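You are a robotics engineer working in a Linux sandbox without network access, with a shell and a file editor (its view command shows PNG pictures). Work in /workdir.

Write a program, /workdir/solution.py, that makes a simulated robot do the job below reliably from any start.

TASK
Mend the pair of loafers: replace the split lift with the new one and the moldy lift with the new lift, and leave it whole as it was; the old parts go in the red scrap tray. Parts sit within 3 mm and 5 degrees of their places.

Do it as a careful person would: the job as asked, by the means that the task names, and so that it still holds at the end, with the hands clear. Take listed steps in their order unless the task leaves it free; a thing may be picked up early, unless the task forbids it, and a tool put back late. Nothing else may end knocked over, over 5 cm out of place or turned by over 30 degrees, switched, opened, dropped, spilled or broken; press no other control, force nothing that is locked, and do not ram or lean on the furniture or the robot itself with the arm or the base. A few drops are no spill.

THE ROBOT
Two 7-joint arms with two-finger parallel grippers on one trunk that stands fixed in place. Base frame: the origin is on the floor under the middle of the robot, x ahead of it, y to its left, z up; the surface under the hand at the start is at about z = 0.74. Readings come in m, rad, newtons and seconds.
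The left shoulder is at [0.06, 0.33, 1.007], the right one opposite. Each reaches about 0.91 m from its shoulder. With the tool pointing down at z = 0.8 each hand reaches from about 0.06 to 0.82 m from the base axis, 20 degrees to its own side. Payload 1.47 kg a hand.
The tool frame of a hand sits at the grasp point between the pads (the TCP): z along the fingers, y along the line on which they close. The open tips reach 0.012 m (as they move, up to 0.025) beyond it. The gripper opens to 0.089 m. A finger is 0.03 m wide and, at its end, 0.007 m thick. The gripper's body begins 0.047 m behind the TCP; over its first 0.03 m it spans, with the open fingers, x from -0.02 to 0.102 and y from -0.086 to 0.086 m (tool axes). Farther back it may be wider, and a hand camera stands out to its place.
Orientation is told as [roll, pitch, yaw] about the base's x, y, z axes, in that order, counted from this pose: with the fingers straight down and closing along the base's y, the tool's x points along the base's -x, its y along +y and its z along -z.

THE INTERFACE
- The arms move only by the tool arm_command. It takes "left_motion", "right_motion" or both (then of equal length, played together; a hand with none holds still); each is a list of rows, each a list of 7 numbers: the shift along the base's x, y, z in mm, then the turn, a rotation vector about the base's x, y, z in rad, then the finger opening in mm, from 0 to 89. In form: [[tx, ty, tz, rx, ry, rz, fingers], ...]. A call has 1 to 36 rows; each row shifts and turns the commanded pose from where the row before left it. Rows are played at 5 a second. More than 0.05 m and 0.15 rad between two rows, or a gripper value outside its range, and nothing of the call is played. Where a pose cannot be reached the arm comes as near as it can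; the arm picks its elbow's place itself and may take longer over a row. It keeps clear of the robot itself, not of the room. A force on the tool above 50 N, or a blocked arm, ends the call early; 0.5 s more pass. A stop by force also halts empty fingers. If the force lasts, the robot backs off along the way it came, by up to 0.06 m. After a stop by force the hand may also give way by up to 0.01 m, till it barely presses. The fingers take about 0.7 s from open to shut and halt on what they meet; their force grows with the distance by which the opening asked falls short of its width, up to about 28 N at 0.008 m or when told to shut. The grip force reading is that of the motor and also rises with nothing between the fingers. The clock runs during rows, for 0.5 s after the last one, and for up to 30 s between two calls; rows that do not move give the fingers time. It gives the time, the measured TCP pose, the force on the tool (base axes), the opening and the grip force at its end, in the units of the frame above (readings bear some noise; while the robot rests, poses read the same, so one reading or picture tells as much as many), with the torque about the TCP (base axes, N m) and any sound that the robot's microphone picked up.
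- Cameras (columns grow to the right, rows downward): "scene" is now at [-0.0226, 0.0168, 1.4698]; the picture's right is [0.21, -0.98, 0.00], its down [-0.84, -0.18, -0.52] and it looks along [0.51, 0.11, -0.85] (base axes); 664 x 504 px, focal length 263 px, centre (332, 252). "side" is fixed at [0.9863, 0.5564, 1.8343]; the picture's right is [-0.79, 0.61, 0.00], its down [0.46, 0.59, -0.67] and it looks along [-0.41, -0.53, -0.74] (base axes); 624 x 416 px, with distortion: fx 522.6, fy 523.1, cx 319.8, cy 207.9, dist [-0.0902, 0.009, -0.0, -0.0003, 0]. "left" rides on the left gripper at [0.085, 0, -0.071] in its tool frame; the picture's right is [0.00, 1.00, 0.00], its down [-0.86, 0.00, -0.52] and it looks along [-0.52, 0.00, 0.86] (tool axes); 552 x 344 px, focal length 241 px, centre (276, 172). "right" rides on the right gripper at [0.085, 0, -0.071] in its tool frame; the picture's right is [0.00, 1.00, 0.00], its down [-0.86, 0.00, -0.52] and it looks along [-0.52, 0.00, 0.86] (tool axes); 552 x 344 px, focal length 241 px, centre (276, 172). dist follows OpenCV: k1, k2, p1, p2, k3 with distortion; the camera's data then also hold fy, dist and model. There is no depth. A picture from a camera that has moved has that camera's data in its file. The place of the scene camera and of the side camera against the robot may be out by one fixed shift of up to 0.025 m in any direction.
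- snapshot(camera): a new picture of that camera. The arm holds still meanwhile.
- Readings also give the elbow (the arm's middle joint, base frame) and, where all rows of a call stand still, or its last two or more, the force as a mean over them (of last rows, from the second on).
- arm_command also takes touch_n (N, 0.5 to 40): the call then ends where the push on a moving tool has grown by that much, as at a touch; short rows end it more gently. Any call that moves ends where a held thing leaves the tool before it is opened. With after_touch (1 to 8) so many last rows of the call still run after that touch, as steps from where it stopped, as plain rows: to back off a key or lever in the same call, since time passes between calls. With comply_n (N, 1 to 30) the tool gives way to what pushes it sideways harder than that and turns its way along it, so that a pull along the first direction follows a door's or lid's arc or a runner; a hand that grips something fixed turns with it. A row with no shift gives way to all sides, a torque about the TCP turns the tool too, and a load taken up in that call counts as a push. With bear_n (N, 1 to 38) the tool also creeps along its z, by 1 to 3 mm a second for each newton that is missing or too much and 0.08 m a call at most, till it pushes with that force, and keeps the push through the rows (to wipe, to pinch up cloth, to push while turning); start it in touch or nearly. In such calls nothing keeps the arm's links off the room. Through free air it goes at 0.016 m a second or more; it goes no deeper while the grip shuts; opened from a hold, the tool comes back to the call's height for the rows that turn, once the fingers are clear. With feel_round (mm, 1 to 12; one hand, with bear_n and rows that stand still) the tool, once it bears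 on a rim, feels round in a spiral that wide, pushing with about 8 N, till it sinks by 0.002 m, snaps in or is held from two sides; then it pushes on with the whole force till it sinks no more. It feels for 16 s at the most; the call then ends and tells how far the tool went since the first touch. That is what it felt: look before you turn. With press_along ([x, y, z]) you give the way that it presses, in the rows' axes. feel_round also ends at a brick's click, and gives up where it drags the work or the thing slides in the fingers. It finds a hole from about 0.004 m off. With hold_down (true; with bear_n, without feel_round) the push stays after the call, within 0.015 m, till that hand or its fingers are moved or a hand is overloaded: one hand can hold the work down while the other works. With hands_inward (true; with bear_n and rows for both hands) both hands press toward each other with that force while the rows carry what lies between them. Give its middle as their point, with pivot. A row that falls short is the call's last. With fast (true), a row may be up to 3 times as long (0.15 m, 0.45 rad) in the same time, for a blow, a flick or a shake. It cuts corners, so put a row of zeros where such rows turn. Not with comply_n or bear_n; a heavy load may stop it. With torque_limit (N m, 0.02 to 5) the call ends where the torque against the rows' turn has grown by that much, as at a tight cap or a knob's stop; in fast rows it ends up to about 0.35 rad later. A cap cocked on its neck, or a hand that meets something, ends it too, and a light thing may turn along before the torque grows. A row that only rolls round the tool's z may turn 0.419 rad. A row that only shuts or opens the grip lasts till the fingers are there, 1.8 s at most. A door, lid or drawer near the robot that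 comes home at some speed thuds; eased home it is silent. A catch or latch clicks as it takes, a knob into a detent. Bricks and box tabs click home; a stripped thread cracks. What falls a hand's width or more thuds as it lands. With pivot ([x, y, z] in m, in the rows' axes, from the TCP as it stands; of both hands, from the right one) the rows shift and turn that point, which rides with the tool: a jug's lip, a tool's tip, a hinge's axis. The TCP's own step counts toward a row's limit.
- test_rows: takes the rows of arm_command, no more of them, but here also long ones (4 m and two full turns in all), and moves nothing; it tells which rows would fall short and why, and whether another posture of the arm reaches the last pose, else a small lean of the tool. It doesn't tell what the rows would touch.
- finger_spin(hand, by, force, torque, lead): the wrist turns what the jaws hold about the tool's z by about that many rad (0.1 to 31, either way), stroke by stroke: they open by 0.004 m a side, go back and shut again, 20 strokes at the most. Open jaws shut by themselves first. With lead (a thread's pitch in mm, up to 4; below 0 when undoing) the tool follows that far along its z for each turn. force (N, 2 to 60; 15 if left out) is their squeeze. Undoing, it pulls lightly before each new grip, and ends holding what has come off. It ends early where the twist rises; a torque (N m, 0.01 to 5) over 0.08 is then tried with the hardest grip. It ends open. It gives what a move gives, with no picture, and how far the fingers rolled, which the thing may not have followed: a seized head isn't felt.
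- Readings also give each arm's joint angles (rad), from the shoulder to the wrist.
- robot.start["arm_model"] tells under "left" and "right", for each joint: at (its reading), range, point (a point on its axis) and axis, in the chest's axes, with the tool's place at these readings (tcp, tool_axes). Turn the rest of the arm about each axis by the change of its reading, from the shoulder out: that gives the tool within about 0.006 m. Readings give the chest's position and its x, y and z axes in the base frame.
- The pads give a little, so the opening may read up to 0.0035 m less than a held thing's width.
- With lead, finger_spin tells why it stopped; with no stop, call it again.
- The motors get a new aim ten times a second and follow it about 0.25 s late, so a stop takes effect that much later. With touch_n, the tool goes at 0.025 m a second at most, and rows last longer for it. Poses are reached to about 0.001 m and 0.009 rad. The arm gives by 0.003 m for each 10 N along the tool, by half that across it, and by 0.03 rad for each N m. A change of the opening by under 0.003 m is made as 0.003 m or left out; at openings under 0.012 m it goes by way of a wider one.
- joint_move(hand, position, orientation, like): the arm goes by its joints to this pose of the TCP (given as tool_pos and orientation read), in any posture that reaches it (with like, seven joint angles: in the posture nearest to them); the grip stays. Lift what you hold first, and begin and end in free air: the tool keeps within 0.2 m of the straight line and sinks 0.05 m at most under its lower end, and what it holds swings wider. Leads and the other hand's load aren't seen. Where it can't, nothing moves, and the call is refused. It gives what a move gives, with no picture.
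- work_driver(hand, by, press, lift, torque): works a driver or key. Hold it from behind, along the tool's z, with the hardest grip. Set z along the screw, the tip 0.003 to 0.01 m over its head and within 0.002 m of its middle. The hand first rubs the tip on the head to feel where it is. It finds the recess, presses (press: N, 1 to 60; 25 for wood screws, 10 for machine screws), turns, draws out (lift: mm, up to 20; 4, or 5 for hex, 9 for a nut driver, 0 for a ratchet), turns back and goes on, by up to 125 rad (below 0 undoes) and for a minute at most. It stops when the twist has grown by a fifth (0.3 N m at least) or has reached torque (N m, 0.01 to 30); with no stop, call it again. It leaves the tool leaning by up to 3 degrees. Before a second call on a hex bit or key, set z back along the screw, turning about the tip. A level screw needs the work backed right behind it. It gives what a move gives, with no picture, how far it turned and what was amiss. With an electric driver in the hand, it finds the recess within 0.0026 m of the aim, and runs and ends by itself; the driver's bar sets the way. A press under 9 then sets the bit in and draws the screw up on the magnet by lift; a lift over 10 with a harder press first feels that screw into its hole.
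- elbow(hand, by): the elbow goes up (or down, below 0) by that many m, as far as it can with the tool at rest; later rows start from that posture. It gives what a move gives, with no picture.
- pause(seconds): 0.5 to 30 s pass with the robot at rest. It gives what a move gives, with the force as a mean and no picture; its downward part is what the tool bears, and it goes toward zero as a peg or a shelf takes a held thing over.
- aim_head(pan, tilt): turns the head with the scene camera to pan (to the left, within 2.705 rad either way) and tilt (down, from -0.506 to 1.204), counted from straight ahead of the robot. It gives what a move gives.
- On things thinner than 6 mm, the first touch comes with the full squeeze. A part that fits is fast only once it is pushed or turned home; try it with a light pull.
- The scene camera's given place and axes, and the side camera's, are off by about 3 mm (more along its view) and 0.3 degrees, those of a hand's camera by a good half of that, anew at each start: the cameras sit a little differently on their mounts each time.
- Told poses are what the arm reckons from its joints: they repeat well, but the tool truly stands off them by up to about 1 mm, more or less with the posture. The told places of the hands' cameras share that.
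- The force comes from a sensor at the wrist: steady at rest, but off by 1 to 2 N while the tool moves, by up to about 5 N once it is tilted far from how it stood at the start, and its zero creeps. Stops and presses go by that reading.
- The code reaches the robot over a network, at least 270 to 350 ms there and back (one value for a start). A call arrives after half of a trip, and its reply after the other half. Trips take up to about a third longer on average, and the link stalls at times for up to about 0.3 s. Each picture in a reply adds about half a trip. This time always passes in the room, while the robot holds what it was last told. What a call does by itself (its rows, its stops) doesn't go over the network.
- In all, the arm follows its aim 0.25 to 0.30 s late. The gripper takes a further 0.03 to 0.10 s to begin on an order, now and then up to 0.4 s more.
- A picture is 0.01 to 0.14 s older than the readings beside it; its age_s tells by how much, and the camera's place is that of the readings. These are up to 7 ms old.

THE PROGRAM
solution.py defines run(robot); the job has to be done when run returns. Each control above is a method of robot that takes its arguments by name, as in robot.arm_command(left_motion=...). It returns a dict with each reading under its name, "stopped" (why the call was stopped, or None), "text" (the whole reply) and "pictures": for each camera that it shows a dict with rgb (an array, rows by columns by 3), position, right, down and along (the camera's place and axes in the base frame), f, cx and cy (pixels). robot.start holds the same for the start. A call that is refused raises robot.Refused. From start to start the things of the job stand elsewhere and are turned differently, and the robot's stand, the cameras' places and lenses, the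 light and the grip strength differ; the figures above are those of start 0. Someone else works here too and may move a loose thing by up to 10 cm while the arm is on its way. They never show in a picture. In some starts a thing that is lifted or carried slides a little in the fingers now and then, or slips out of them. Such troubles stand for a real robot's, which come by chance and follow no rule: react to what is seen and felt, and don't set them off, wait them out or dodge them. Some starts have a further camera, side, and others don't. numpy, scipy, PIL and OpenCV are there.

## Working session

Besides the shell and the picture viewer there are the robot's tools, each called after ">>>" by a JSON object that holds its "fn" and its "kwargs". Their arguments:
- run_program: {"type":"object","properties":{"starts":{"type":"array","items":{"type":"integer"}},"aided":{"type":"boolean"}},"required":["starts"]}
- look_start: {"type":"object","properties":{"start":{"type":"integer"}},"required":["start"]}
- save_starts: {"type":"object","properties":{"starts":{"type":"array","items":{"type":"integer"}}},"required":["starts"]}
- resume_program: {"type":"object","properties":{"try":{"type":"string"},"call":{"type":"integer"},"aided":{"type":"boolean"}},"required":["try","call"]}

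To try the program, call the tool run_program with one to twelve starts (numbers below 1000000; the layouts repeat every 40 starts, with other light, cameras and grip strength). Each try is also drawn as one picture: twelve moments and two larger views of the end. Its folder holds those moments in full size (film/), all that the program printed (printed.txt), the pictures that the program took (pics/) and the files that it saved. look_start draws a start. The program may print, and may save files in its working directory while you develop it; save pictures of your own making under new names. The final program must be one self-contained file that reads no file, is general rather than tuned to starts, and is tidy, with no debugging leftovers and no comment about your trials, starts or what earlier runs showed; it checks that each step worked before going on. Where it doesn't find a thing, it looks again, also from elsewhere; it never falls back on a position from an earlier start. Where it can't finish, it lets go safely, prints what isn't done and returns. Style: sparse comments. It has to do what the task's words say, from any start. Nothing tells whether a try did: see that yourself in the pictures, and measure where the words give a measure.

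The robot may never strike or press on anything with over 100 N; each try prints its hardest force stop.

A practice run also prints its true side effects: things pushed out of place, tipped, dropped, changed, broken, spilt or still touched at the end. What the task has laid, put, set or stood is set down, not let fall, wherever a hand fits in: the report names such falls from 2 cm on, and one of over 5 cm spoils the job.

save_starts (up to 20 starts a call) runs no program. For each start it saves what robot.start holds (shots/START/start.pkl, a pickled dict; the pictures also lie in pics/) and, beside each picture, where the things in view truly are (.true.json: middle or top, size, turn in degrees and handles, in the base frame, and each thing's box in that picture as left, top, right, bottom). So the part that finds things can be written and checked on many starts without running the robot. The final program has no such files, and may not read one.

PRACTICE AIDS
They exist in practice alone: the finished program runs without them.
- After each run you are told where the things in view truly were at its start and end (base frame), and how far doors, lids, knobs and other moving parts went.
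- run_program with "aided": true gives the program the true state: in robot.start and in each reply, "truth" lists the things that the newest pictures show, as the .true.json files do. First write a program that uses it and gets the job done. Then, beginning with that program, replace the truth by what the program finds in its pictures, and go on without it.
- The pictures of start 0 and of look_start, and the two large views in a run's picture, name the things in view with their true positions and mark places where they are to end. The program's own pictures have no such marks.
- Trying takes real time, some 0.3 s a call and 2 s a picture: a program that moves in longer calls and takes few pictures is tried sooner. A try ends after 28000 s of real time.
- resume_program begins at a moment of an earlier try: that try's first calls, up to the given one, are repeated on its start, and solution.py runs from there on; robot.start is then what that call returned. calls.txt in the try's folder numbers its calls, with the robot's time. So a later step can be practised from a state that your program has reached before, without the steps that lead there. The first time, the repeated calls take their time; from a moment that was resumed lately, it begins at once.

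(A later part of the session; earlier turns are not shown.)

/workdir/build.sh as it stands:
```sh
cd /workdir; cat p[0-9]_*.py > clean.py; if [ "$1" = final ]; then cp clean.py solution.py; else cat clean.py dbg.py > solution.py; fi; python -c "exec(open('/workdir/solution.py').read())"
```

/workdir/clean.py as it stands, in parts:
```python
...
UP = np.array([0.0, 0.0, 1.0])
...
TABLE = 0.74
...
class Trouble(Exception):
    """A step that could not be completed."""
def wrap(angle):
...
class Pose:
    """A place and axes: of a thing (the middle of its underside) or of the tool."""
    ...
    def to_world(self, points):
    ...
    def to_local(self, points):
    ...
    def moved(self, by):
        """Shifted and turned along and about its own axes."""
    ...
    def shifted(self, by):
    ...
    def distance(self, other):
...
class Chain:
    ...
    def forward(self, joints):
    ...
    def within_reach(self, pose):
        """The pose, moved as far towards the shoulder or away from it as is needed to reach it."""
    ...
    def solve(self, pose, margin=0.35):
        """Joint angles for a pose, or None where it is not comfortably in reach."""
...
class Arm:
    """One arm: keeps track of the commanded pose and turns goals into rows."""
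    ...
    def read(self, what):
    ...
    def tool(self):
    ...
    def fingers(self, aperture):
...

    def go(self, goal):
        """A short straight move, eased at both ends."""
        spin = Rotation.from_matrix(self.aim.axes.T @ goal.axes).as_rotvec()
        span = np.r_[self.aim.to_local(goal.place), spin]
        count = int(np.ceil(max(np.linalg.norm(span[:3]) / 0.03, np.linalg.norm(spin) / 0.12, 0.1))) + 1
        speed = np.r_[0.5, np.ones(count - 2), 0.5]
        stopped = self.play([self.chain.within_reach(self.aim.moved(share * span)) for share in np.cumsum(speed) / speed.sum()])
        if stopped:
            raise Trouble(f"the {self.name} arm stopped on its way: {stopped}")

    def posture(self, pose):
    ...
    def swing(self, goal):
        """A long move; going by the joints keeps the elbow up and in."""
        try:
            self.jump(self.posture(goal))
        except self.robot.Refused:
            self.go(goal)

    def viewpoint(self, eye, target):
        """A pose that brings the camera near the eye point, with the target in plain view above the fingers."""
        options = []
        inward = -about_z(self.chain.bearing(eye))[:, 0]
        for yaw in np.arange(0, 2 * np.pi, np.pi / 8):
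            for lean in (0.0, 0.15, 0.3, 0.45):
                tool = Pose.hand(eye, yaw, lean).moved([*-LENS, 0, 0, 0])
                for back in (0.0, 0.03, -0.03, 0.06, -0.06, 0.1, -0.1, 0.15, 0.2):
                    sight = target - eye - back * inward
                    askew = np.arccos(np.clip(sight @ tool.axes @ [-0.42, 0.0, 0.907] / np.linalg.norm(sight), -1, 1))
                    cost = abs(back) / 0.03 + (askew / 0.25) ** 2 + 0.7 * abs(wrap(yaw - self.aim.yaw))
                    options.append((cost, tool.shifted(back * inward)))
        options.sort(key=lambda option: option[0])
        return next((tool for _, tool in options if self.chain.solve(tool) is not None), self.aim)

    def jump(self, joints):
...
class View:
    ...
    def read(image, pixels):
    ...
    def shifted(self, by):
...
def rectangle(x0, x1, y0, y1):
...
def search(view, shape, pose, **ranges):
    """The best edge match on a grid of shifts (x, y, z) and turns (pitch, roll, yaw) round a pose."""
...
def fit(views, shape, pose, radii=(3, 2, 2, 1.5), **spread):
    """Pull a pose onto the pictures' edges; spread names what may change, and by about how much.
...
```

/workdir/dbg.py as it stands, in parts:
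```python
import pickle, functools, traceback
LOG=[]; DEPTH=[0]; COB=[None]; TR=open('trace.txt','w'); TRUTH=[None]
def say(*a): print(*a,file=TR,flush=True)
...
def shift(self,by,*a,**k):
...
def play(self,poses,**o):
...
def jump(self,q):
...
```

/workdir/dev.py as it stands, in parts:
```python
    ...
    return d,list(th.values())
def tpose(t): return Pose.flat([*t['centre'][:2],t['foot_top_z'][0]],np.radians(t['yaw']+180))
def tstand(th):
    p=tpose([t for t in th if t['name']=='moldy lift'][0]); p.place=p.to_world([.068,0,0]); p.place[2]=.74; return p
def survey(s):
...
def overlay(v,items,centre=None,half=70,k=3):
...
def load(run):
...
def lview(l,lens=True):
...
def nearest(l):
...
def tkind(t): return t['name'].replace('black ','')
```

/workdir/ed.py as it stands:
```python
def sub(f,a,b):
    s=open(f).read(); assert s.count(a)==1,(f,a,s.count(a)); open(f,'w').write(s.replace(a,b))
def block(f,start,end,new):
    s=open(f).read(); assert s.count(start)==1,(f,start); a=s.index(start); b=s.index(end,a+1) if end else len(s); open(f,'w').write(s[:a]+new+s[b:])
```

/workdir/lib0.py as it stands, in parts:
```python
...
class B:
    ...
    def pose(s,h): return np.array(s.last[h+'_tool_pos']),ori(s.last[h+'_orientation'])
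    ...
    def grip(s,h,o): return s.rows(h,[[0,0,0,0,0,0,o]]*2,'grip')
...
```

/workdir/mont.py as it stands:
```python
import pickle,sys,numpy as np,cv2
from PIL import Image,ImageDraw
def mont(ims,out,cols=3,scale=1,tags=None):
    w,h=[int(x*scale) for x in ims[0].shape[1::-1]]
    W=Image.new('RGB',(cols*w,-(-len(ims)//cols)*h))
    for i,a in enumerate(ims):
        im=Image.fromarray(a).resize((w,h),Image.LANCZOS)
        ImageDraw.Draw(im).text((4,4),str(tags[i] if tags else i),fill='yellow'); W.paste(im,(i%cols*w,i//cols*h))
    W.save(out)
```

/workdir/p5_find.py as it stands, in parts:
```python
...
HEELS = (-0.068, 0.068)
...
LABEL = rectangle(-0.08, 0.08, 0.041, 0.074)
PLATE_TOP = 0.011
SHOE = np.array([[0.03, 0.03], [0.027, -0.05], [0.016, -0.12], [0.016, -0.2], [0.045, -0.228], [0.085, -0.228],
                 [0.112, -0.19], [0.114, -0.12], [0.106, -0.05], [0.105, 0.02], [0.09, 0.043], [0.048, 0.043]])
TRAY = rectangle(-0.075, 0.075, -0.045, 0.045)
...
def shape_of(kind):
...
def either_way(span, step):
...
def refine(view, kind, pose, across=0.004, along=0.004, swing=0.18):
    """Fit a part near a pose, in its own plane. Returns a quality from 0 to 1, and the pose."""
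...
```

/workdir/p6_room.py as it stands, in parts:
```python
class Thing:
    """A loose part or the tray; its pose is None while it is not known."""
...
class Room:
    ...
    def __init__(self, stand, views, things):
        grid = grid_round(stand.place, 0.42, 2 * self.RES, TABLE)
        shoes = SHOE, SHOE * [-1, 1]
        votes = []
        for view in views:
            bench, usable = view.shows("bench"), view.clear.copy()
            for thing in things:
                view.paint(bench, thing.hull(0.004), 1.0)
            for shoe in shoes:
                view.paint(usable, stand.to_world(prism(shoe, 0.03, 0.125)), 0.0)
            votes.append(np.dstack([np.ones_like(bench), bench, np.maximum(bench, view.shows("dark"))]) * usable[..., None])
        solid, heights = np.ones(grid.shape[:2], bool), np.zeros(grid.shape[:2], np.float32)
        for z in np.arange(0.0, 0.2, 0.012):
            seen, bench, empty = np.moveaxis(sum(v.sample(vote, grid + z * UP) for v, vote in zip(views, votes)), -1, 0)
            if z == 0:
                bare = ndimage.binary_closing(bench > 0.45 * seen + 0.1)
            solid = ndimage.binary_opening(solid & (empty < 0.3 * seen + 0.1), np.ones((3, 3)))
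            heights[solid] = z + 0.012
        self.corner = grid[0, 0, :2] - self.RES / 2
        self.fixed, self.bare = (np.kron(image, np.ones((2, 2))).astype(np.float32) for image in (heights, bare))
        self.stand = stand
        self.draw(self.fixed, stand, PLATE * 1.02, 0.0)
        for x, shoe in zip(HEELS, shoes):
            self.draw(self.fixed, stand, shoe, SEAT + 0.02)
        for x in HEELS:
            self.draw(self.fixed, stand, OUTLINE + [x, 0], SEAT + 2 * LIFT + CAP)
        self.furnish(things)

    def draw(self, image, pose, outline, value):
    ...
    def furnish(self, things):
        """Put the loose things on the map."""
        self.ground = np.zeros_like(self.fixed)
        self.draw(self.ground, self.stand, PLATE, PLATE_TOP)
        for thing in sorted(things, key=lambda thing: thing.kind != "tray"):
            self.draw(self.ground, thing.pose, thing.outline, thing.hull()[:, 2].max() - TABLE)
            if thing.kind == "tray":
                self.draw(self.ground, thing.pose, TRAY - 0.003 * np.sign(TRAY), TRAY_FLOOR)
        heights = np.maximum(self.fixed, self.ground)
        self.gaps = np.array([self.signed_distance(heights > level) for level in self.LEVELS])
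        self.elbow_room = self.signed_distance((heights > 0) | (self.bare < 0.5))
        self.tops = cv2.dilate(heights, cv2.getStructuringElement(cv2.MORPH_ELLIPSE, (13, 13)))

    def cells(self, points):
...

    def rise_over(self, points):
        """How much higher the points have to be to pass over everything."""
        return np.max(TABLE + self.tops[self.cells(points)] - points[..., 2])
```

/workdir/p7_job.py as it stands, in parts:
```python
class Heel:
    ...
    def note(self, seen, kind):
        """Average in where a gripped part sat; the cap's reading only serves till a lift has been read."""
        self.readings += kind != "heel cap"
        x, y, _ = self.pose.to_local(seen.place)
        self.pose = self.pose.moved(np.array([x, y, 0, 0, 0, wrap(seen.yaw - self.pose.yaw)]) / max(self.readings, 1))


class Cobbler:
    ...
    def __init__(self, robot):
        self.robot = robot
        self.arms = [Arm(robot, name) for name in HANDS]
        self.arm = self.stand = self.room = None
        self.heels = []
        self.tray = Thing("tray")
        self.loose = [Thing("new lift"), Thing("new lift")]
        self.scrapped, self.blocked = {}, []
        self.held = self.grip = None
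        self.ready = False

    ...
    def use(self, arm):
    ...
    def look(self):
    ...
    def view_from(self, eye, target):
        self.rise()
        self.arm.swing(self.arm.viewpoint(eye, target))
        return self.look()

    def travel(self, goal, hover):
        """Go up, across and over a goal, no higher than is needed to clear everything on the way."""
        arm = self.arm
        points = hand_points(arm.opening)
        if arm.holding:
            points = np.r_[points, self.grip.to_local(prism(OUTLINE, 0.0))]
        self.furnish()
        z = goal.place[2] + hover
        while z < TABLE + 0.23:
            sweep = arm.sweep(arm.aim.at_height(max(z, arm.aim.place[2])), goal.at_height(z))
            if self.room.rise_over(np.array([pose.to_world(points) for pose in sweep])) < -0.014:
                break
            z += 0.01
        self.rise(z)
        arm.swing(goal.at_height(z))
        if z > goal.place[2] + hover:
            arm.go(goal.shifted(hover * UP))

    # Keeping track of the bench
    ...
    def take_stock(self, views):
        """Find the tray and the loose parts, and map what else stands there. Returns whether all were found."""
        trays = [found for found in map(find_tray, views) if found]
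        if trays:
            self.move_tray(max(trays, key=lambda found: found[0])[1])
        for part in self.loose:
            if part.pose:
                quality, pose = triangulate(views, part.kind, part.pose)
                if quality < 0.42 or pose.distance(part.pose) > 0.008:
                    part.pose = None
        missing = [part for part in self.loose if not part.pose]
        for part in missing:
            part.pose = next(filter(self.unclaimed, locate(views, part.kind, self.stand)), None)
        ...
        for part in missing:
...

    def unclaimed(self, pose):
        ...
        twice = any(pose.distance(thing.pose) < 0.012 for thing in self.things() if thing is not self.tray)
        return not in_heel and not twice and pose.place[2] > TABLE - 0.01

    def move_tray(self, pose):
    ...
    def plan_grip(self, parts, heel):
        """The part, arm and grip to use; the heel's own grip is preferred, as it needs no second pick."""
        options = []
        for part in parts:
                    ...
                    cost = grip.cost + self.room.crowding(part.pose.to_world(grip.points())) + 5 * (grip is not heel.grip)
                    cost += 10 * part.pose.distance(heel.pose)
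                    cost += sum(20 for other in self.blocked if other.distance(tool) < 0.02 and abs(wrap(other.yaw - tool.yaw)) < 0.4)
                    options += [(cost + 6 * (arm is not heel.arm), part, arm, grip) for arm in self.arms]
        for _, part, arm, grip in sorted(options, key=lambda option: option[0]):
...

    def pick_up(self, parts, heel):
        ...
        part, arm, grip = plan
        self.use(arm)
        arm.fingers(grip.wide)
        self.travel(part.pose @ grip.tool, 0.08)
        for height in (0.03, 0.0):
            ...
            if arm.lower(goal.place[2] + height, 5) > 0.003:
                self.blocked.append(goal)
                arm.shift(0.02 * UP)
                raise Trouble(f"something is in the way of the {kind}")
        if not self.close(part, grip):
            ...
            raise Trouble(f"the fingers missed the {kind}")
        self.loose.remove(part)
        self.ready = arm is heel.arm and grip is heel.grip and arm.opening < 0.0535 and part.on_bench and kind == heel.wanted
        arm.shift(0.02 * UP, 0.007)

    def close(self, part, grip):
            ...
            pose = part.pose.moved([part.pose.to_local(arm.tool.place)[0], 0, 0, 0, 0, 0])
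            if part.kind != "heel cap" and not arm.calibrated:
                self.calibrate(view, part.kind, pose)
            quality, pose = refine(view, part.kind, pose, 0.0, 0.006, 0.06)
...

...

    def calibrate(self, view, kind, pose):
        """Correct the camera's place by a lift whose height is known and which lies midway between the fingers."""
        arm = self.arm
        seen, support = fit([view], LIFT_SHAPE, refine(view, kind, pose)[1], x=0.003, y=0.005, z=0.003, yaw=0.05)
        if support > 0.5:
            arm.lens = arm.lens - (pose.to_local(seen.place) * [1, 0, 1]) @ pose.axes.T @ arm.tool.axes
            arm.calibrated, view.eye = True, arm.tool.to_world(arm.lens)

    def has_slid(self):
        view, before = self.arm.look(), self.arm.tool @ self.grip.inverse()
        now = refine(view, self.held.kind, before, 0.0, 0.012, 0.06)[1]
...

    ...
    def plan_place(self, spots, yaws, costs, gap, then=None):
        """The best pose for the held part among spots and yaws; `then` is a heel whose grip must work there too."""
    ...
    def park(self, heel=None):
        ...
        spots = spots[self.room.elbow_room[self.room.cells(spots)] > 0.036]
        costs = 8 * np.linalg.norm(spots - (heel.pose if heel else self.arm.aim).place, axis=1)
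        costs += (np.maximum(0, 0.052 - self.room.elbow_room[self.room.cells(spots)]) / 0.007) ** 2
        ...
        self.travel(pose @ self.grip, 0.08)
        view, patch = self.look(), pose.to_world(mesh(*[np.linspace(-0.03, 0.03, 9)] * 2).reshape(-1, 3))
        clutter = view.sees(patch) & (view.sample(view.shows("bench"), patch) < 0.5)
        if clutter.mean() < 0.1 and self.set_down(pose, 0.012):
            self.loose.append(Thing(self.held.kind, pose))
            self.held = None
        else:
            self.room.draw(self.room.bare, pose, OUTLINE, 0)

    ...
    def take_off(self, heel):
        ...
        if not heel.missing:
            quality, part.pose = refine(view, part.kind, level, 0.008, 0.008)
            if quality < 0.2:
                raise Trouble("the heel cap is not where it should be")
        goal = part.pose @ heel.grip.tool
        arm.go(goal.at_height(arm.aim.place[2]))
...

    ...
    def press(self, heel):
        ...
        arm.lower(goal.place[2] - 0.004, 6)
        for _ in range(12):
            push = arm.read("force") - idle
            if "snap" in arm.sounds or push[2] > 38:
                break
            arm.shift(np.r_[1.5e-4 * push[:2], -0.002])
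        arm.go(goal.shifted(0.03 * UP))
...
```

View /workdir/v/a.png

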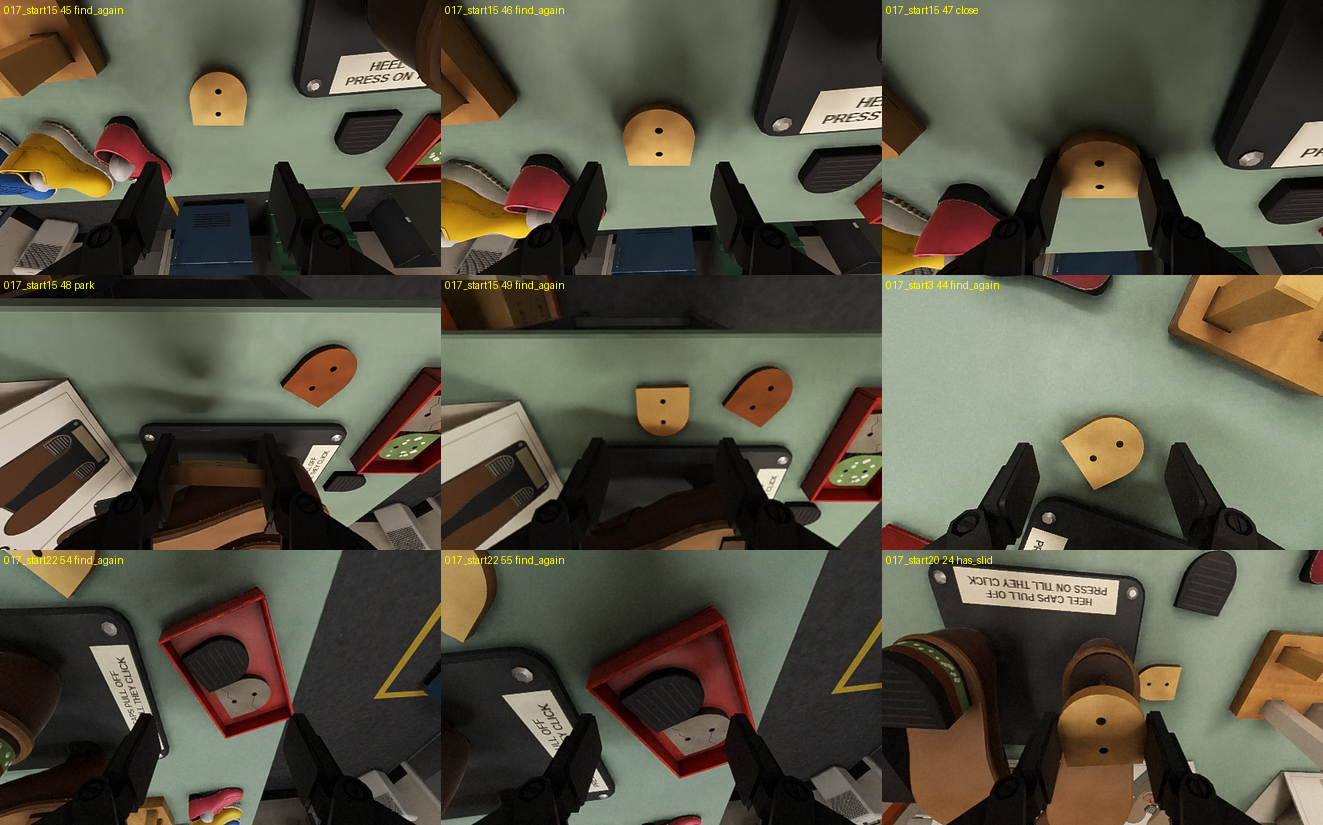

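```bash
cd /workdir && grep -A1 "jump failed Refused" runs/01[567]_start*/trace.txt | grep "dq" | sed 's/trace.txt//' | cut -c1-140; sed -n '/t179 pic23/,+26p' runs/017_start20/trace.txt | cut -c1-170 | tail -24; grep "refine(.*0.0060,0.0600" runs/017_start20/trace.txt | head -5 | cut -c1-170; grep calib runs/017_start*/trace.txt | sed -E 's/calibrate.*None//' | cut -c1-80; python - <<'E'
import pickle,numpy as np
d=pickle.load(open('shots/20/start.pkl','rb')); print(np.array(d['arm_model']['left']['range']).T)
E
```

```text
runs/016_start5/-   >> jump 0.0 dq 5.0 err 0.0003 None None P(0.7041,-0.0286,0.8473;-17.5)
runs/017_start15/-   >> jump 0.0 dq 4.61 err 0.0007 None None P(0.7336,-0.0651,0.8880;83.8)
runs/017_start20/-   >> jump 0.0 dq 1.28 err 0.0007 None None P(0.3272,0.0654,1.0403;-89.5)
runs/017_start20/-   >> jump 0.0 dq 1.28 err 0.0004 None None P(0.3272,0.0652,1.0398;-89.7)
runs/017_start20/-   >> jump 0.0 dq 1.27 err 0.0004 None None P(0.3271,0.0650,1.0397;-89.8)
 lower(0.8595,10,0.0040) -> 0.0264 [-0.3  0.2  0.4] [t188 pic24]
  refine(new lift,P(0.5289,-0.0898,0.8707;8.1),0.0000,0.0120,0.0600) -> (0.7287,P(0.5289,-0.0898,0.8707;8.3))  [t190 pic25]
 has_slid() -> False  [t190 pic25]
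 lower(0.8595,10,0.0040) -> 0.0262 [-0.1  0.   0. ] [t194 pic25]
  refine(new lift,P(0.5281,-0.0878,0.8700;7.8),0.0000,0.0120,0.0600) -> (0.7558,P(0.5281,-0.0878,0.8700;7.9))  [t195 pic26]
 has_slid() -> False  [t195 pic26]
 lower(0.8595,10,0.0040) -> 0.0267 [0.2 0.1 0.5] [t199 pic26]
  refine(new lift,P(0.5289,-0.0908,0.8703;7.7),0.0000,0.0120,0.0600) -> (0.7542,P(0.5289,-0.0908,0.8703;7.8))  [t200 pic27]
 has_slid() -> False  [t200 pic27]
 lower(0.8595,10,0.0040) -> 0.0266 [0.2 0.  0.5] [t204 pic27]
  refine(new lift,P(0.5300,-0.0892,0.8698;7.7),0.0000,0.0120,0.0600) -> (0.7429,P(0.5300,-0.0892,0.8698;7.7))  [t205 pic28]
 has_slid() -> False  [t205 pic28]
 lower(0.8595,10,0.0040) -> 0.0266 [-0.1  0.   0. ] [t209 pic28]
  refine(new lift,P(0.5274,-0.0894,0.8700;7.7),0.0000,0.0120,0.0600) -> (0.7758,P(0.5274,-0.0895,0.8700;7.7))  [t210 pic29]
 has_slid() -> False  [t210 pic29]
 lower(0.8595,10,0.0040) -> 0.0267 [-0.1 -0.2  0.2] [t214 pic29]
  refine(new lift,P(0.5291,-0.0877,0.8697;7.9),0.0000,0.0120,0.0600) -> (0.7506,P(0.5291,-0.0877,0.8697;7.8))  [t215 pic30]
 has_slid() -> False  [t215 pic30]
 lower(0.8595,10,0.0040) -> 0.0265 [0.2 0.  0.1] [t219 pic30]
  refine(new lift,P(0.5272,-0.0902,0.8698;7.7),0.0000,0.0120,0.0600) -> (0.7571,P(0.5272,-0.0903,0.8698;7.6))  [t220 pic31]
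 has_slid() -> False  [t220 pic31]
 lower(0.8595,10,0.0040) -> 0.0264 [ 0.2 -0.1 -0.1] [t224 pic31]
  refine(new lift,P(0.5295,-0.0905,0.8702;7.8),0.0000,0.0120,0.0600) -> (0.7704,P(0.5295,-0.0906,0.8702;7.4))  [t226 pic32]
 has_slid() -> False  [t226 pic32]
  refine(heel cap,P(0.5281,-0.0892,0.8560;3.7),0.0000,0.0060,0.0600) -> (0.3079,P(0.5282,-0.0895,0.8560;7.7))  [t55 pic9]
  refine(split lift,P(0.5277,-0.0895,0.8380;7.6),0.0000,0.0060,0.0600) -> (0.2988,P(0.5276,-0.0892,0.8380;8.2))  [t115 pic15]
  refine(new lift,P(0.5122,0.0516,0.7400;-28.2),0.0000,0.0060,0.0600) -> (0.7121,P(0.5128,0.0529,0.7400;-24.9))  [t177 pic23]
  refine(new lift,P(0.5197,0.0438,0.7400;14.7),0.0000,0.0060,0.0600) -> (0.6780,P(0.5197,0.0436,0.7400;14.9))  [t271 pic38]
  refine(new lift,P(0.5204,0.0436,0.7400;15.2),0.0000,0.0060,0.0600) -> (0.6398,P(0.5204,0.0433,0.7400;14.7))  [t365 pic53]
runs/017_start12/trace.txt:   [0.   0.53 1.76] [t82 pic12]
runs/017_start12/trace.txt:   [-0.   -1.68 -1.82] [t410 pic50]
runs/017_start13/trace.txt:   [-0.    0.17  0.73] [t95 pic13]
runs/017_start13/trace.txt:   [ 0.   -0.23 -0.48] [t406 pic54]
runs/017_start15/trace.txt:   [-0.    1.74 -0.51] [t101 pic14]
runs/017_start15/trace.txt:   [-0.   -0.48 -0.12] [t324 pic39]
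runs/017_start16/trace.txt:   [0. 0. 0.] [t86 pic12]
runs/017_start16/trace.txt:   [0. 0. 0.] [t116 pic15]
runs/017_start16/trace.txt:   [0. 0. 0.] [t186 pic24]
runs/017_start16/trace.txt:   [-0.01 -0.9  -3.45] [t227 pic29]
runs/017_start17/trace.txt:   [-0.   -0.08  0.2 ] [t95 pic14]
runs/017_start17/trace.txt:   [0.   0.28 0.19] [t307 pic39]
runs/017_start18/trace.txt:   [ 0.   -0.08  0.73] [t82 pic12]
runs/017_start20/trace.txt:   [0. 0. 0.] [t115 pic15]
runs/017_start20/trace.txt:   [-0.01  0.24  3.54] [t177 pic23]
runs/017_start22/trace.txt:   [-0.01 -1.15 -3.24] [t94 pic12]
runs/017_start3/trace.txt:   [-0.    0.17  0.24] [t88 pic12]
runs/017_start4/trace.txt:   [ 0.   -0.72 -0.42] [t89 pic12]
runs/017_start4/trace.txt:   [ 0.01 -0.36 -2.77] [t352 pic43]
runs/017_start7/trace.txt:   [ 0.   -0.08 -0.72] [t86 pic12]
runs/017_start9/trace.txt:   [0.   0.43 0.53] [t85 pic12]
[[-3.05433 -2.02458 -3.05433 -0.05236 -3.05433 -1.65806 -3.05433]
 [ 3.05433  2.05949  3.05433  3.15905  3.05433  3.10669  3.05433]]
```

```bash
cd /workdir && sed -n '1,32p' runs/017_start20/trace.txt | grep "refine\|survey\|close" | cut -c1-170; cat > t.py <<'E'
from dev import *
ims=[];tags=[]
for run,ids in (('017_start20',(8,9,12,15)),('017_start16',(8,9,12,15))):
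    L=load(run)
    for i in ids:
        v=lview(L[i]); t=nearest(L[i]); p=tpose(t)
        ims.append(overlay(v,[(shape_of(tkind(t)),p)],half=65,k=3)); tags.append(f'{run} {i} {L[i]["tag"]} {t["name"]}')
mont(ims,'v/a.png',4,.85,tags)
E
python t.py
```

```text
 survey() -> (.,.,.,.,.,.) (new lift@P(0.5115,0.0535,0.7400;-24.3),new lift@P(0.6044,-0.1301,0.7400;94.1))tray@P(0.3496,0.0699,0.7400;0.4) [t32 pic7]
 refine(heel cap,P(0.5283,-0.0882,0.8560;0.1),0.0080,0.0080) -> (0.4706,P(0.5289,-0.0892,0.8560;3.7))  [t50 pic8]
  refine(heel cap,P(0.5281,-0.0892,0.8560;3.7),0.0000,0.0060,0.0600) -> (0.3079,P(0.5282,-0.0895,0.8560;7.7))  [t55 pic9]
 close(heel cap@P(0.5289,-0.0892,0.8560;3.7),G(-90,0.00)) -> True  [t55 pic9]
  refine(brown lift,P(0.5282,-0.0895,0.8470;7.7),0.0060,0.0060,0.9000) -> (0.4765,P(0.5292,-0.0893,0.8470;7.6))  [t83 pic12]
 close(brown lift@P(0.5282,-0.0895,0.8470;7.7),G(-90,0.00)) -> True  [t83 pic12]
   refine(split lift,P(0.5277,-0.0895,0.8380;7.6)) -> (0.3098,P(0.5287,-0.0866,0.8380;21.0))  [t115 pic15]
  refine(split lift,P(0.5277,-0.0895,0.8380;7.6),0.0000,0.0060,0.0600) -> (0.2988,P(0.5276,-0.0892,0.8380;8.2))  [t115 pic15]
 close(split lift@P(0.5292,-0.0893,0.8380;7.6),G(-90,0.00)) -> True  [t115 pic15]
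```

View /workdir/v/a.png

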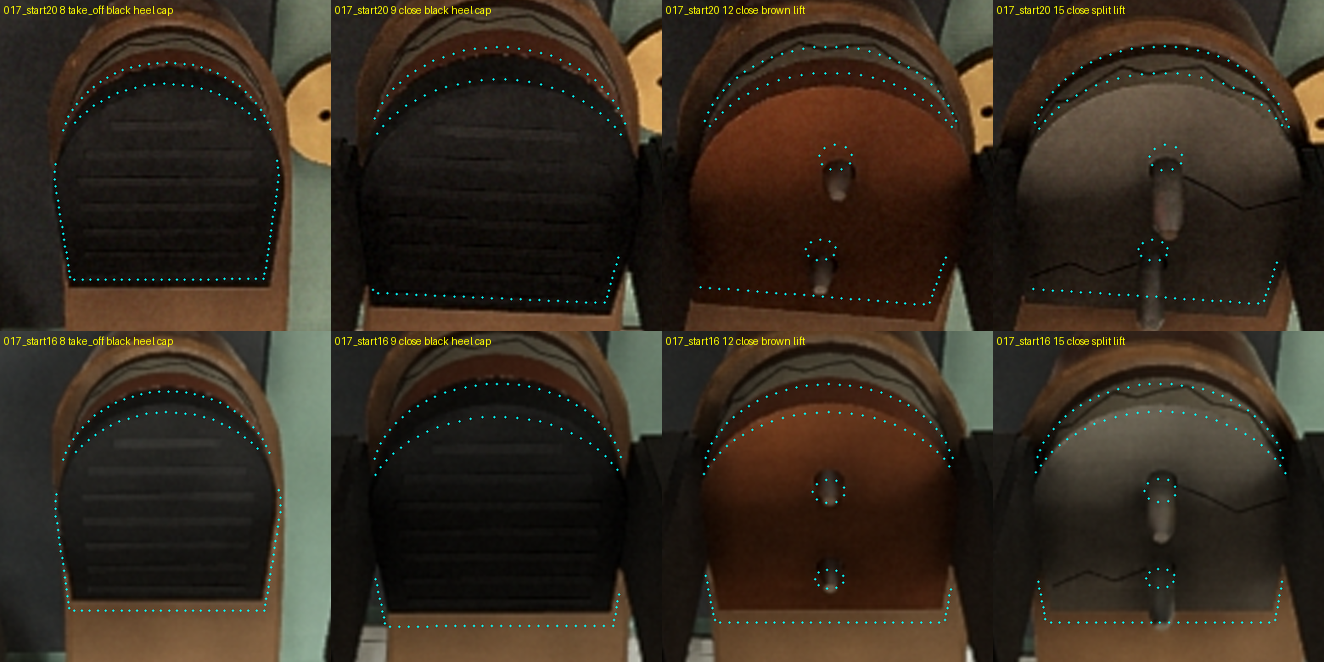

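```bash
cd /workdir && cat > t.py <<'E'
from dev import *
def cal(v,kind,pose,T):
    sh=shape_of(kind)
    p=search(v,sh,pose,x=either_way(.004,.001),y=either_way(.011,.001),z=either_way(.005,.00125))
    seen,sup=fit([v],sh,p,x=.003,y=.005,z=.003,yaw=.03)
    d=-(pose.to_local(seen.place)*[1,0,1])@pose.axes.T@T.axes
    return f'{kind[:3]} {1000*d[1]:+.1f} {1000*d[2]:+.1f} y{1000*pose.to_local(seen.place)[1]:+.1f} w{np.degrees(wrap(seen.yaw-pose.yaw)):+.1f} s{sup:.2f}'
for run in sorted(glob.glob('runs/01[67]_start*')):
    L=load(run[5:]); 
    S=Pose(*L[3]['stand']); th=[t for l in L[:8] for t in l['things'] if t['name']=='moldy lift']; St=tstand(th)
    out=[]
    for l in [l for l in L if l['tag']=='close'][:4]:
        t=nearest(l); p=tpose(t)
        if abs(abs(wrap(l['T'].yaw-p.yaw))-np.pi/2)>.1 or abs(l['T'].lean)>.05: continue
        p=p.moved([p.to_local(l['T'].place)[0],0,0,0,0,0])
        out.append(cal(lview(l,False),tkind(t),p,l['T']))
    print(run[7:].replace('start',''),np.round(1000*St.to_local(S.place)[:2],1),round(np.degrees(wrap(S.yaw-St.yaw)),1),'|'.join(out))
E
python t.py
```

```text
6_0 [ 1.6 -1.3] -0.3 hee -0.3 -0.4 y+0.2 w-0.1 s0.64|bro -0.0 +0.1 y+0.7 w-0.1 s0.83|spl -0.1 +0.4 y+1.0 w-0.1 s0.71
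6_1 [0.2 1.9] -0.1 hee -0.4 +1.9 y+2.6 w+0.2 s0.65|bro -0.6 +2.5 y+3.0 w-0.0 s0.79|spl -0.7 +2.5 y+3.3 w+0.0 s0.70|new -0.7 +2.4 y+2.8 w-0.5 s0.81
6_12 [ 1.8 -0.6] 0.1 hee +0.4 +0.8 y-1.6 w+0.5 s0.66|bro +0.5 +1.9 y-0.7 w+0.2 s0.75|spl +0.5 +2.1 y-0.2 w+0.2 s0.65|new -1.7 -1.6 y+2.3 w+0.2 s0.77
6_13 [-0.9  0.3] -0.1 hee +0.1 -0.1 y+0.5 w+0.1 s0.63|bro +0.1 +0.6 y+1.5 w+0.3 s0.70|spl +0.3 +1.3 y+1.6 w+0.2 s0.62
6_14 [ 1.2 -1.9] -0.3 hee -0.7 +1.7 y+0.0 w-0.6 s0.65|bro -0.4 +2.1 y+0.4 w-0.1 s0.75|spl -0.4 +2.7 y+1.0 w-0.0 s0.66|new -0.6 +3.1 y-1.6 w-0.8 s0.52
6_15 [0.4 0.1] -0.3 hee +1.6 -0.8 y-1.1 w+0.0 s0.67|bro +1.7 -0.5 y-0.5 w+0.2 s0.81|spl +1.7 -0.0 y-0.1 w+0.0 s0.71
6_16 [ 0.4 -1.7] -0.0 hee -0.7 -5.3 y-2.0 w-0.0 s0.64|bro -1.1 -4.1 y-1.0 w+0.2 s0.78
6_3 [-0.1  2.5] -0.1 hee +0.4 -0.1 y-1.1 w+0.5 s0.62|bro +0.3 -0.4 y-1.4 w+0.1 s0.85|spl +0.1 +0.3 y-0.7 w-0.3 s0.70
6_4 [ 0.3 -2.1] -0.1 hee -0.7 -0.6 y+0.1 w-0.3 s0.67|bro -0.7 -0.3 y-0.2 w+0.1 s0.79|spl -0.8 +0.4 y-0.7 w+0.0 s0.75
6_5 [-0.5  1.5] -0.1 hee +0.4 -1.9 y+0.6 w-0.2 s0.65|bro +0.7 -1.8 y+0.6 w-0.1 s0.82|spl +0.7 -1.4 y+0.7 w-0.2 s0.67
6_7 [0.2 0.4] -0.2 hee -0.3 -1.0 y-1.8 w-0.0 s0.63|bro -0.0 -0.4 y-1.3 w+0.0 s0.79|spl -0.1 -0.3 y-0.7 w+0.4 s0.71
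6_9 [-0.   2.8] 0.2 hee +0.2 +0.0 y-0.9 w+0.5 s0.64|bro +0.4 +0.4 y-0.5 w+0.2 s0.81|spl +0.3 +0.6 y-0.0 w-0.0 s0.70|new +0.6 +0.4 y+0.6 w+0.6 s0.84
7_12 [ 2.2 -0.6] 0.0 hee +0.6 +1.2 y-1.6 w+0.4 s0.65|bro +0.6 +1.8 y-0.8 w+0.1 s0.75|spl +0.5 +2.3 y-0.1 w+0.2 s0.64
7_13 [0.1 0.6] 0.0 hee +0.3 -0.2 y+0.2 w+0.3 s0.63|bro +0.2 +0.7 y+1.0 w+0.0 s0.68|spl +0.2 +1.2 y+1.8 w+0.0 s0.63|new +0.0 +1.8 y+1.8 w+0.6 s0.68
7_15 [-1.9  0.2] -0.1 hee +1.6 -1.2 y-1.6 w+0.0 s0.66|bro +1.7 -0.5 y-0.6 w-0.1 s0.83|spl +1.9 -0.1 y-0.1 w+0.0 s0.70|new +1.8 -0.2 y+0.5 w-0.2 s0.87
7_16 [-1.  -1.7] -0.1 hee -0.4 -4.8 y-1.7 w-0.1 s0.69|bro -0.5 -4.3 y-1.3 w+0.0 s0.78|spl -0.6 -3.8 y-1.1 w-0.0 s0.64
7_17 [-0.9  1.5] -0.3 hee -0.1 -0.1 y-1.1 w+0.1 s0.64|bro -0.1 +0.2 y-0.8 w-0.0 s0.82|spl -0.2 +0.5 y-0.5 w-0.1 s0.71|new -0.1 +0.3 y-1.0 w+0.5 s0.85
7_18 [-0.9 -0.3] -0.2 hee -0.0 -0.6 y-2.2 w+0.4 s0.64|bro -0.1 +0.7 y-1.1 w+0.0 s0.75|spl -0.1 +0.7 y-0.8 w-0.1 s0.63
7_20 [ 0.3 -0.3] 0.1 hee -0.1 +3.3 y+0.2 w+0.4 s0.65|spl -0.3 +3.8 y+0.3 w+0.0 s0.75|new +0.1 +3.6 y+0.3 w+0.2 s0.87
7_22 [ 0.1 -0.2] 0.2 hee -0.7 -3.5 y-0.2 w+0.1 s0.65|bro -1.1 -3.3 y-0.4 w-0.0 s0.77|spl -1.1 -3.1 y+0.1 w-0.2 s0.65|spl -1.1 -2.4 y-0.3 w-0.2 s0.60
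7_3 [-0.1  2.5] -0.1 hee -0.2 -0.6 y-1.4 w-0.0 s0.60|bro +0.2 +0.2 y-0.9 w-0.1 s0.87|spl +0.2 +0.1 y-0.8 w-0.1 s0.68|new +0.3 +0.1 y-1.4 w-0.2 s0.87
7_4 [ 0.6 -2.5] -0.1 hee -0.6 -0.7 y+0.3 w-0.1 s0.66|bro -0.7 -0.4 y-0.2 w+0.2 s0.81|spl -0.9 -0.2 y-1.3 w+0.2 s0.79|new -0.8 +0.1 y-0.6 w+0.3 s0.89
7_7 [-0.   0.5] -0.1 hee -0.2 -1.0 y-1.7 w-0.0 s0.64|bro -0.1 -0.7 y-1.2 w+0.1 s0.79|spl -0.2 -0.1 y-1.0 w-0.1 s0.70
7_9 [-0.3  3.1] 0.2 hee +0.2 -0.0 y-0.7 w+0.2 s0.59|bro +0.4 +0.5 y-0.2 w+0.3 s0.81|spl +0.2 +0.6 y-0.1 w-0.1 s0.67|new +0.4 +0.6 y+0.7 w+0.5 s0.88
```

```bash
cd /workdir && grep -c "has_slid() -> True" runs/01[67]*/trace.txt | grep -v ":0"; grep -h -B1 "snap" runs/017*/trace.txt | grep -A1 "push" | head -0; grep -h "push" runs/017_start9/trace.txt | cut -c1-80; grep -h "snap" runs/017*/trace.txt | sed -E 's/.*\[(.*)\]/\1/' | awk '{printf "%s ", $3}'; echo; grep -h "lies_in" runs/017*/trace.txt | sed -E 's/.*-> //; s/np.float32//g; s/\[.*//' | tr '\n' ' '
cat > t.py <<'E'
from ed import *
f='p2_arm.py'
sub(f,'''    def go(self, goal):''','''    def go(self, goal, **options):''')
sub(f,'''        stopped = self.play([self.chain.within_reach(self.aim.moved(share * span)) for share in np.cumsum(speed) / speed.sum()])
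''','''        shares = np.cumsum(speed) / speed.sum()
        stopped = self.play([self.chain.within_reach(self.aim.moved(share * span)) for share in shares], **options)
''')
block(f,"        try:\n            self.jump(self.posture(goal))","        options = []",'''        joints = self.posture(goal)
        try:
            self.jump(joints)
        except self.robot.Refused:
            for stage in np.linspace(self.read("joint angles"), joints, 4)[1:]:
                self.jump(stage)

    def viewpoints(self, eye, target):
        """Poses that bring the camera near the eye point, with the target in view above the fingers, best first."""
''')
sub(f,'''        return next((tool for _, tool in options if self.chain.solve(tool) is not None), self.aim)
''','''        return (tool for _, tool in options if self.chain.solve(tool) is not None)
''')
f='p7_job.py'
sub(f,'''        self.arm.swing(self.arm.viewpoint(eye, target))
        return self.look()
''','''        refused = []
        for pose in self.arm.viewpoints(eye, target):
            if all(pose.distance(other) > 0.04 for other in refused):
                try:
                    self.arm.swing(pose)
                    break
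                except self.robot.Refused:
                    refused.append(pose)
        return self.look()
''')
sub(f,'''            arm.go(goal.shifted(hover * UP))
''','''            arm.go(goal.shifted(hover * UP), touch_n=8)
''')
sub(f,'''        self.pose = self.pose.moved(np.array([x, y, 0, 0, 0, wrap(seen.yaw - self.pose.yaw)]) / max(self.readings, 1))
''','''        self.pose = self.pose.moved(np.array([x, y, 0, 0, 0, 0]) / max(self.readings, 1))
''')
sub(f,'''            if part.kind != "heel cap" and not arm.calibrated:
''','''            if part.level and not arm.calibrated:
''')
sub(f,'''            if part.level and not arm.calibrated:
''','''            if not arm.calibrated:
''')
block(f,"    def calibrate(self","    def has_slid",'''    def calibrate(self, view, kind, pose):
        """Correct the camera's place by a part of known height that lies midway between the fingers."""
        arm, shape = self.arm, shape_of(kind)
        seen = search(view, shape, pose, x=either_way(0.005, 0.001), y=either_way(0.013, 0.001), z=either_way(0.006, 0.0012))
        seen, support = fit([view], shape, seen, x=0.003, y=0.005, z=0.003, yaw=0.03)
        if support > 0.5:
            arm.lens = arm.lens - (pose.to_local(seen.place) * [1, 0, 1]) @ pose.axes.T @ arm.tool.axes
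            arm.calibrated, view.eye = kind != "heel cap", arm.tool.to_world(arm.lens)

''')
sub(f,'''            quality, part.pose = refine(view, part.kind, level, 0.008, 0.008)
            if quality < 0.2:
                raise Trouble("the heel cap is not where it should be")
''','''            quality, seen = refine(view, part.kind, level, 0.008, 0.008, 0.0)
            if quality < 0.2:
                raise Trouble("the heel cap is not where it should be")
            part.pose = Pose(seen.place, level.axes)
''')
sub(f,'''        return not in_heel and not twice and pose.place[2] > TABLE - 0.01
''','''        return not in_heel and not twice and pose.place[2] > TABLE - 0.01 and self.stand.to_local(pose.place)[1] > BACKDROP + 0.03
''')
sub('p5_find.py','PLATE_TOP = 0.011\n','PLATE_TOP = 0.011\nBACKDROP = -0.24  # beyond the toes stand the instruction cards\n')
sub('p6_room.py','''        for x, shoe in zip(HEELS, shoes):
''','''        self.draw(self.fixed, stand, rectangle(-0.3, 0.6, -0.6, BACKDROP), 0.27)
        for x, shoe in zip(HEELS, shoes):
''')
# tried poses
sub(f,'self.scrapped, self.blocked = {}, []','self.scrapped, self.tried = {}, []')
sub(f,'''                    cost += 10 * part.pose.distance(heel.pose)
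                    cost += sum(20 for other in self.blocked if other.distance(tool) < 0.02 and abs(wrap(other.yaw - tool.yaw)) < 0.4)
''','''                    cost += 10 * part.pose.distance(heel.pose)
                    cost += sum(20 for other in self.tried if other.distance(tool) < 0.012 and abs(wrap(other.yaw - tool.yaw)) < 0.4)
''')
sub(f,'''        self.use(arm)
        arm.fingers(grip.wide)
''','''        self.tried.append(part.pose @ grip.tool)
        self.use(arm)
        arm.fingers(grip.wide)
''')
sub(f,'''                self.blocked.append(goal)
                arm.shift(0.02 * UP)
''','''                arm.shift(0.02 * UP)
''')
sub(f,'''            self.blocked.append(goal)
            part.pose = None
''','''            part.pose = None
''')
sub(f,'''        self.loose.remove(part)
''','''        self.loose.remove(part)
        self.tried.clear()
''')
block(f,"        costs = 8 * np.linalg.norm(spots","        view, patch =",'''        start = (heel.pose if heel else self.arm.aim).place
        costs = 8 * np.linalg.norm(spots - start, axis=1) + 60 * self.room.hazard_between(start, spots)
        costs += (np.maximum(0, 0.052 - self.room.elbow_room[self.room.cells(spots)]) / 0.007) ** 2
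        costs += sum(20 * (np.linalg.norm((spots - other.place)[:, :2], axis=1) < 0.04) for other in self.tried)
        pose = self.plan_place(spots, self.stand.yaw + np.arange(24) * np.pi / 12, costs, 0.012, heel)
        self.tried.append(pose)
        self.travel(pose @ self.grip, 0.08)
''')
sub(f,'''            self.loose.append(Thing(self.held.kind, pose))
            self.held = None
''','''            self.loose.append(Thing(self.held.kind, pose))
            self.held = None
            self.tried.clear()
''')
sub('p6_room.py','''        for thing in sorted(things, key=lambda thing: thing.kind != "tray"):
''','''        self.hazard = np.zeros_like(self.fixed)
        self.draw(self.hazard, self.stand, rectangle(-0.04, 0.04, -0.24, 0.04), 1)
        for thing in sorted(things, key=lambda thing: thing.kind != "tray"):
''')
sub('p6_room.py','''TRAY_FLOOR)
        heights''','''TRAY_FLOOR)
                self.draw(self.hazard, thing.pose, TRAY + 0.015 * np.sign(TRAY), 1)
        heights''')
sub('p6_room.py','''    def rise_over(''','''    def hazard_between(self, start, ends):
        """How long a stretch of each way leads over the tray or between the shoes, where a fallen part is hard to get."""
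        ways = start + np.linspace(0, 1, 25)[:, None, None] * (ends - start)
        return self.hazard[self.cells(ways)].mean(axis=0) * np.linalg.norm((ends - start)[:, :2], axis=1)

    def rise_over(''')
open('inject.py','w').write('''

import random
RNG=random.Random(); PLAN=[None]; DROPS=[0]; P_DROP=0.3; MAX_DROPS=4
_close=Cobbler.close
def close(self,part,grip):
    ok=_close(self,part,grip)
    if RNG.random()<P_DROP and DROPS[0]<MAX_DROPS and not getattr(self,'_just',False): PLAN[0]=RNG.random()
    else: PLAN[0]=None
    self._just=False
    return ok
Cobbler.close=close
_jump2=Arm.jump
def jump2(self,q):
    if PLAN[0] is None or not self.holding: return _jump2(self,q)
    f,PLAN[0]=PLAN[0],None; q0=self.read('joint angles'); DROPS[0]+=1; COB[0]._just=True
    if f>.1: _jump2(self,q0+(q-q0)*f*.85)
    way=self.chain.forward(q)[0].place-self.aim.place; way[2]=0; way*=min(1,.03/max(np.linalg.norm(way),1e-6))
    c=COB[0]; say('DROP',c.held.kind,round(f,2),np.round(c.stand.to_local(self.aim.place),3),'pic',len(LOG))
    self.holding=False; self.aperture=self.opening+.008
    self.play([self.aim.shifted(way*k) for k in (.3,.65,1,1)]); self.holding=True; self.fingers(.04)
Arm.jump=jump2
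_run2=run
def run(robot):
    RNG.seed(int(1e6*abs(robot.start['left_tool_pos'][0]))+SEED); _run2(robot)
''')
open('build.sh','w').write('''cd /workdir; cat p[0-9]_*.py > clean.py
if [ "$1" = final ]; then cp clean.py solution.py; elif [ "$1" = drop ]; then cat clean.py dbg.py inject.py > solution.py; echo "SEED=${2:-0}" >> solution.py; else cat clean.py dbg.py > solution.py; fi
python -c "exec(open('/workdir/solution.py').read())"
''')
E
python t.py && sh build.sh drop 0
```

```text
runs/016_start1/trace.txt:1
runs/016_start14/trace.txt:2
runs/017_start13/trace.txt:1
runs/017_start16/trace.txt:3
runs/017_start17/trace.txt:1
runs/017_start18/trace.txt:1
runs/017_start4/trace.txt:1
runs/017_start7/trace.txt:2
     push P(0.6282,-0.0391,0.8918;-89.8) [-0.4  0.5  2.6]
     push P(0.6284,-0.0392,0.8918;-89.8) [-1.7  1.5  5.1]
     push P(0.6283,-0.0392,0.8917;-89.7) [-1.3  2.   7.3]
     push P(0.6283,-0.0392,0.8916;-89.8) [-2.1  1.4  9.5]
     push P(0.6283,-0.0391,0.8915;-89.8) [-3.3  2.  12.1]
     push P(0.6282,-0.0391,0.8915;-89.8) [-2.   2.1 14.2]
     push P(0.6282,-0.0391,0.8914;-89.8) [-3.4  2.8 17. ]
     push P(0.6281,-0.0391,0.8914;-89.8) [-3.2  1.8 17.6]
     push P(0.6282,-0.0393,0.8911;-89.8) [-2.4  2.  19. ]
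     push P(0.6282,-0.0393,0.8910;-89.8) [-3.7  2.5 21.5]
     push P(0.6276,-0.0392,0.8905;-89.8) [-5.3  3.5 24.2]
     push P(0.4921,-0.0393,0.8918;-89.6) [-0.8  1.5  3.4]
     push P(0.4920,-0.0394,0.8917;-89.6) [-0.5  1.6  6.1]
     push P(0.4920,-0.0393,0.8916;-89.6) [-1.   1.1  8.8]
     push P(0.4921,-0.0393,0.8915;-89.6) [-1.8  1.9 11.8]
     push P(0.4921,-0.0393,0.8914;-89.6) [-3.3  3.1 14.9]
     push P(0.4920,-0.0395,0.8912;-89.6) [-2.3  3.2 15.9]
     push P(0.4916,-0.0391,0.8904;-89.6) [-3.3  2.9 17.6]
22. 20.8 17.5 16.5 21.2 16.4 22.6 16.3 24.8 13.4 17.5 22.6 17.9 14.2 20.1 21.9 20.5 13. 19.8 24.2 17.6 
True ((0.0), (1.0))  True ((0.0), (0.83))  True ((0.0), (1.0))  True ((0.0), (0.86))  True ((0.0), (1.0))  True ((0.0), (0.81))  True ((0.0), (1.0))  True ((0.0), (0.84))  True ((0.0), (1.0))  True ((0.0), (0.83))  True ((0.0), (1.0))  True ((0.0), (0.85))  True ((0.0), (1.0))  True ((0.0), (1.0))  True ((0.0), (0.58))  True ((0.0), (1.0))  True ((0.0), (0.86))  True ((0.0), (1.0))  True ((0.0), (0.82))  True ((0.0), (1.0))  True ((0.0), (0.81))  True ((0.0), (1.0))  True ((0.0), (0.84))  
```

```bash
cd /workdir && cat > t.py <<'E'
from dev import *
import re
from ed import *
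sub('p7_job.py','for _ in range(12):\n            push','for _ in range(18):\n            push'); sub('p7_job.py','push[:2], -0.002]','push[:2], -0.003]')
ims=[];tags=[]
for f in sorted(glob.glob('runs/01[67]*/trace.txt')):
    ls=open(f).read().splitlines(); L=None
    for k,s in enumerate(ls):
        if 'has_slid() -> True' in s:
            L=L or load(f.split('/')[1]); i=int(re.search(r'pic(\d+)',s).group(1)); j=max(n for n in range(i) if L[n]['tag']=='close')
            a,b=[L[n]['T'].to_local(nearest(L[n])['centre']) for n in (j,i)]; t=nearest(L[i])
            P=[[float(x) for x in re.split('[,;]',m)] for m in re.findall(r'P\(([^)]*)\)',ls[k-1])]
            print(f[7:-10],t['name'],i-j,'true',np.round(1000*(b-a),1),'thick',round(1000*np.diff(t['foot_top_z'])[0]),'seen',np.round(1000*np.linalg.norm(np.subtract(P[1][:2],P[0][:2])),1),round(P[1][3]-P[0][3],1),re.search(r'-> \(([\d.]+)',ls[k-1]).group(1))
            if len(ims)<12: ims+= [lview(L[n]).rgb.astype(np.uint8)[130:300,186:366] for n in (j,i)]; tags+=[f[7:-10],i]
mont(ims,'v/a.png',6,1.2,tags)
E
python t.py; sh build.sh drop 0
```

```text
6_start1 black heel cap 1 true [-0.4 -0.3  0.6] thick 10 seen 4.3 0.0 0.3671
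6_start14 new lift 1 true [1.9 0.6 0.8] thick 9 seen 0.1 1.5 0.6825
6_start14 black heel cap 1 true [-0.2 -0.3 -0.5] thick 10 seen 0.7 -1.7 0.3172
7_start13 black heel cap 1 true [ 0.2 -0.5  0.5] thick 11 seen 1.0 -0.7 0.3749
7_start16 new lift 1 true [-1.9  0.6  2.3] thick 11 seen 0.7 -1.4 0.3528
7_start16 black heel cap 1 true [-0.6 -0.2  0.3] thick 10 seen 1.6 4.5 0.3174
7_start16 black heel cap 1 true [ 0.2 -0.4 -0.6] thick 10 seen 0.0 -1.8 0.3125
7_start17 black heel cap 1 true [ 0.6 -0.3 -0.8] thick 10 seen 1.1 3.2 0.2932
7_start18 black heel cap 1 true [-0.2 -1.1 -0.3] thick 10 seen 1.2 -3.3 0.3264
7_start4 black heel cap 1 true [ 0.8 -0.9 -0.3] thick 10 seen 0.1 2.4 0.2455
7_start7 new lift 1 true [ 0.4 -0.7  1.4] thick 13 seen 2.7 0.4 0.3797
7_start7 new lift 1 true [ 0.3 -0.2  0.2] thick 13 seen 0.9 -0.7 0.2794
```

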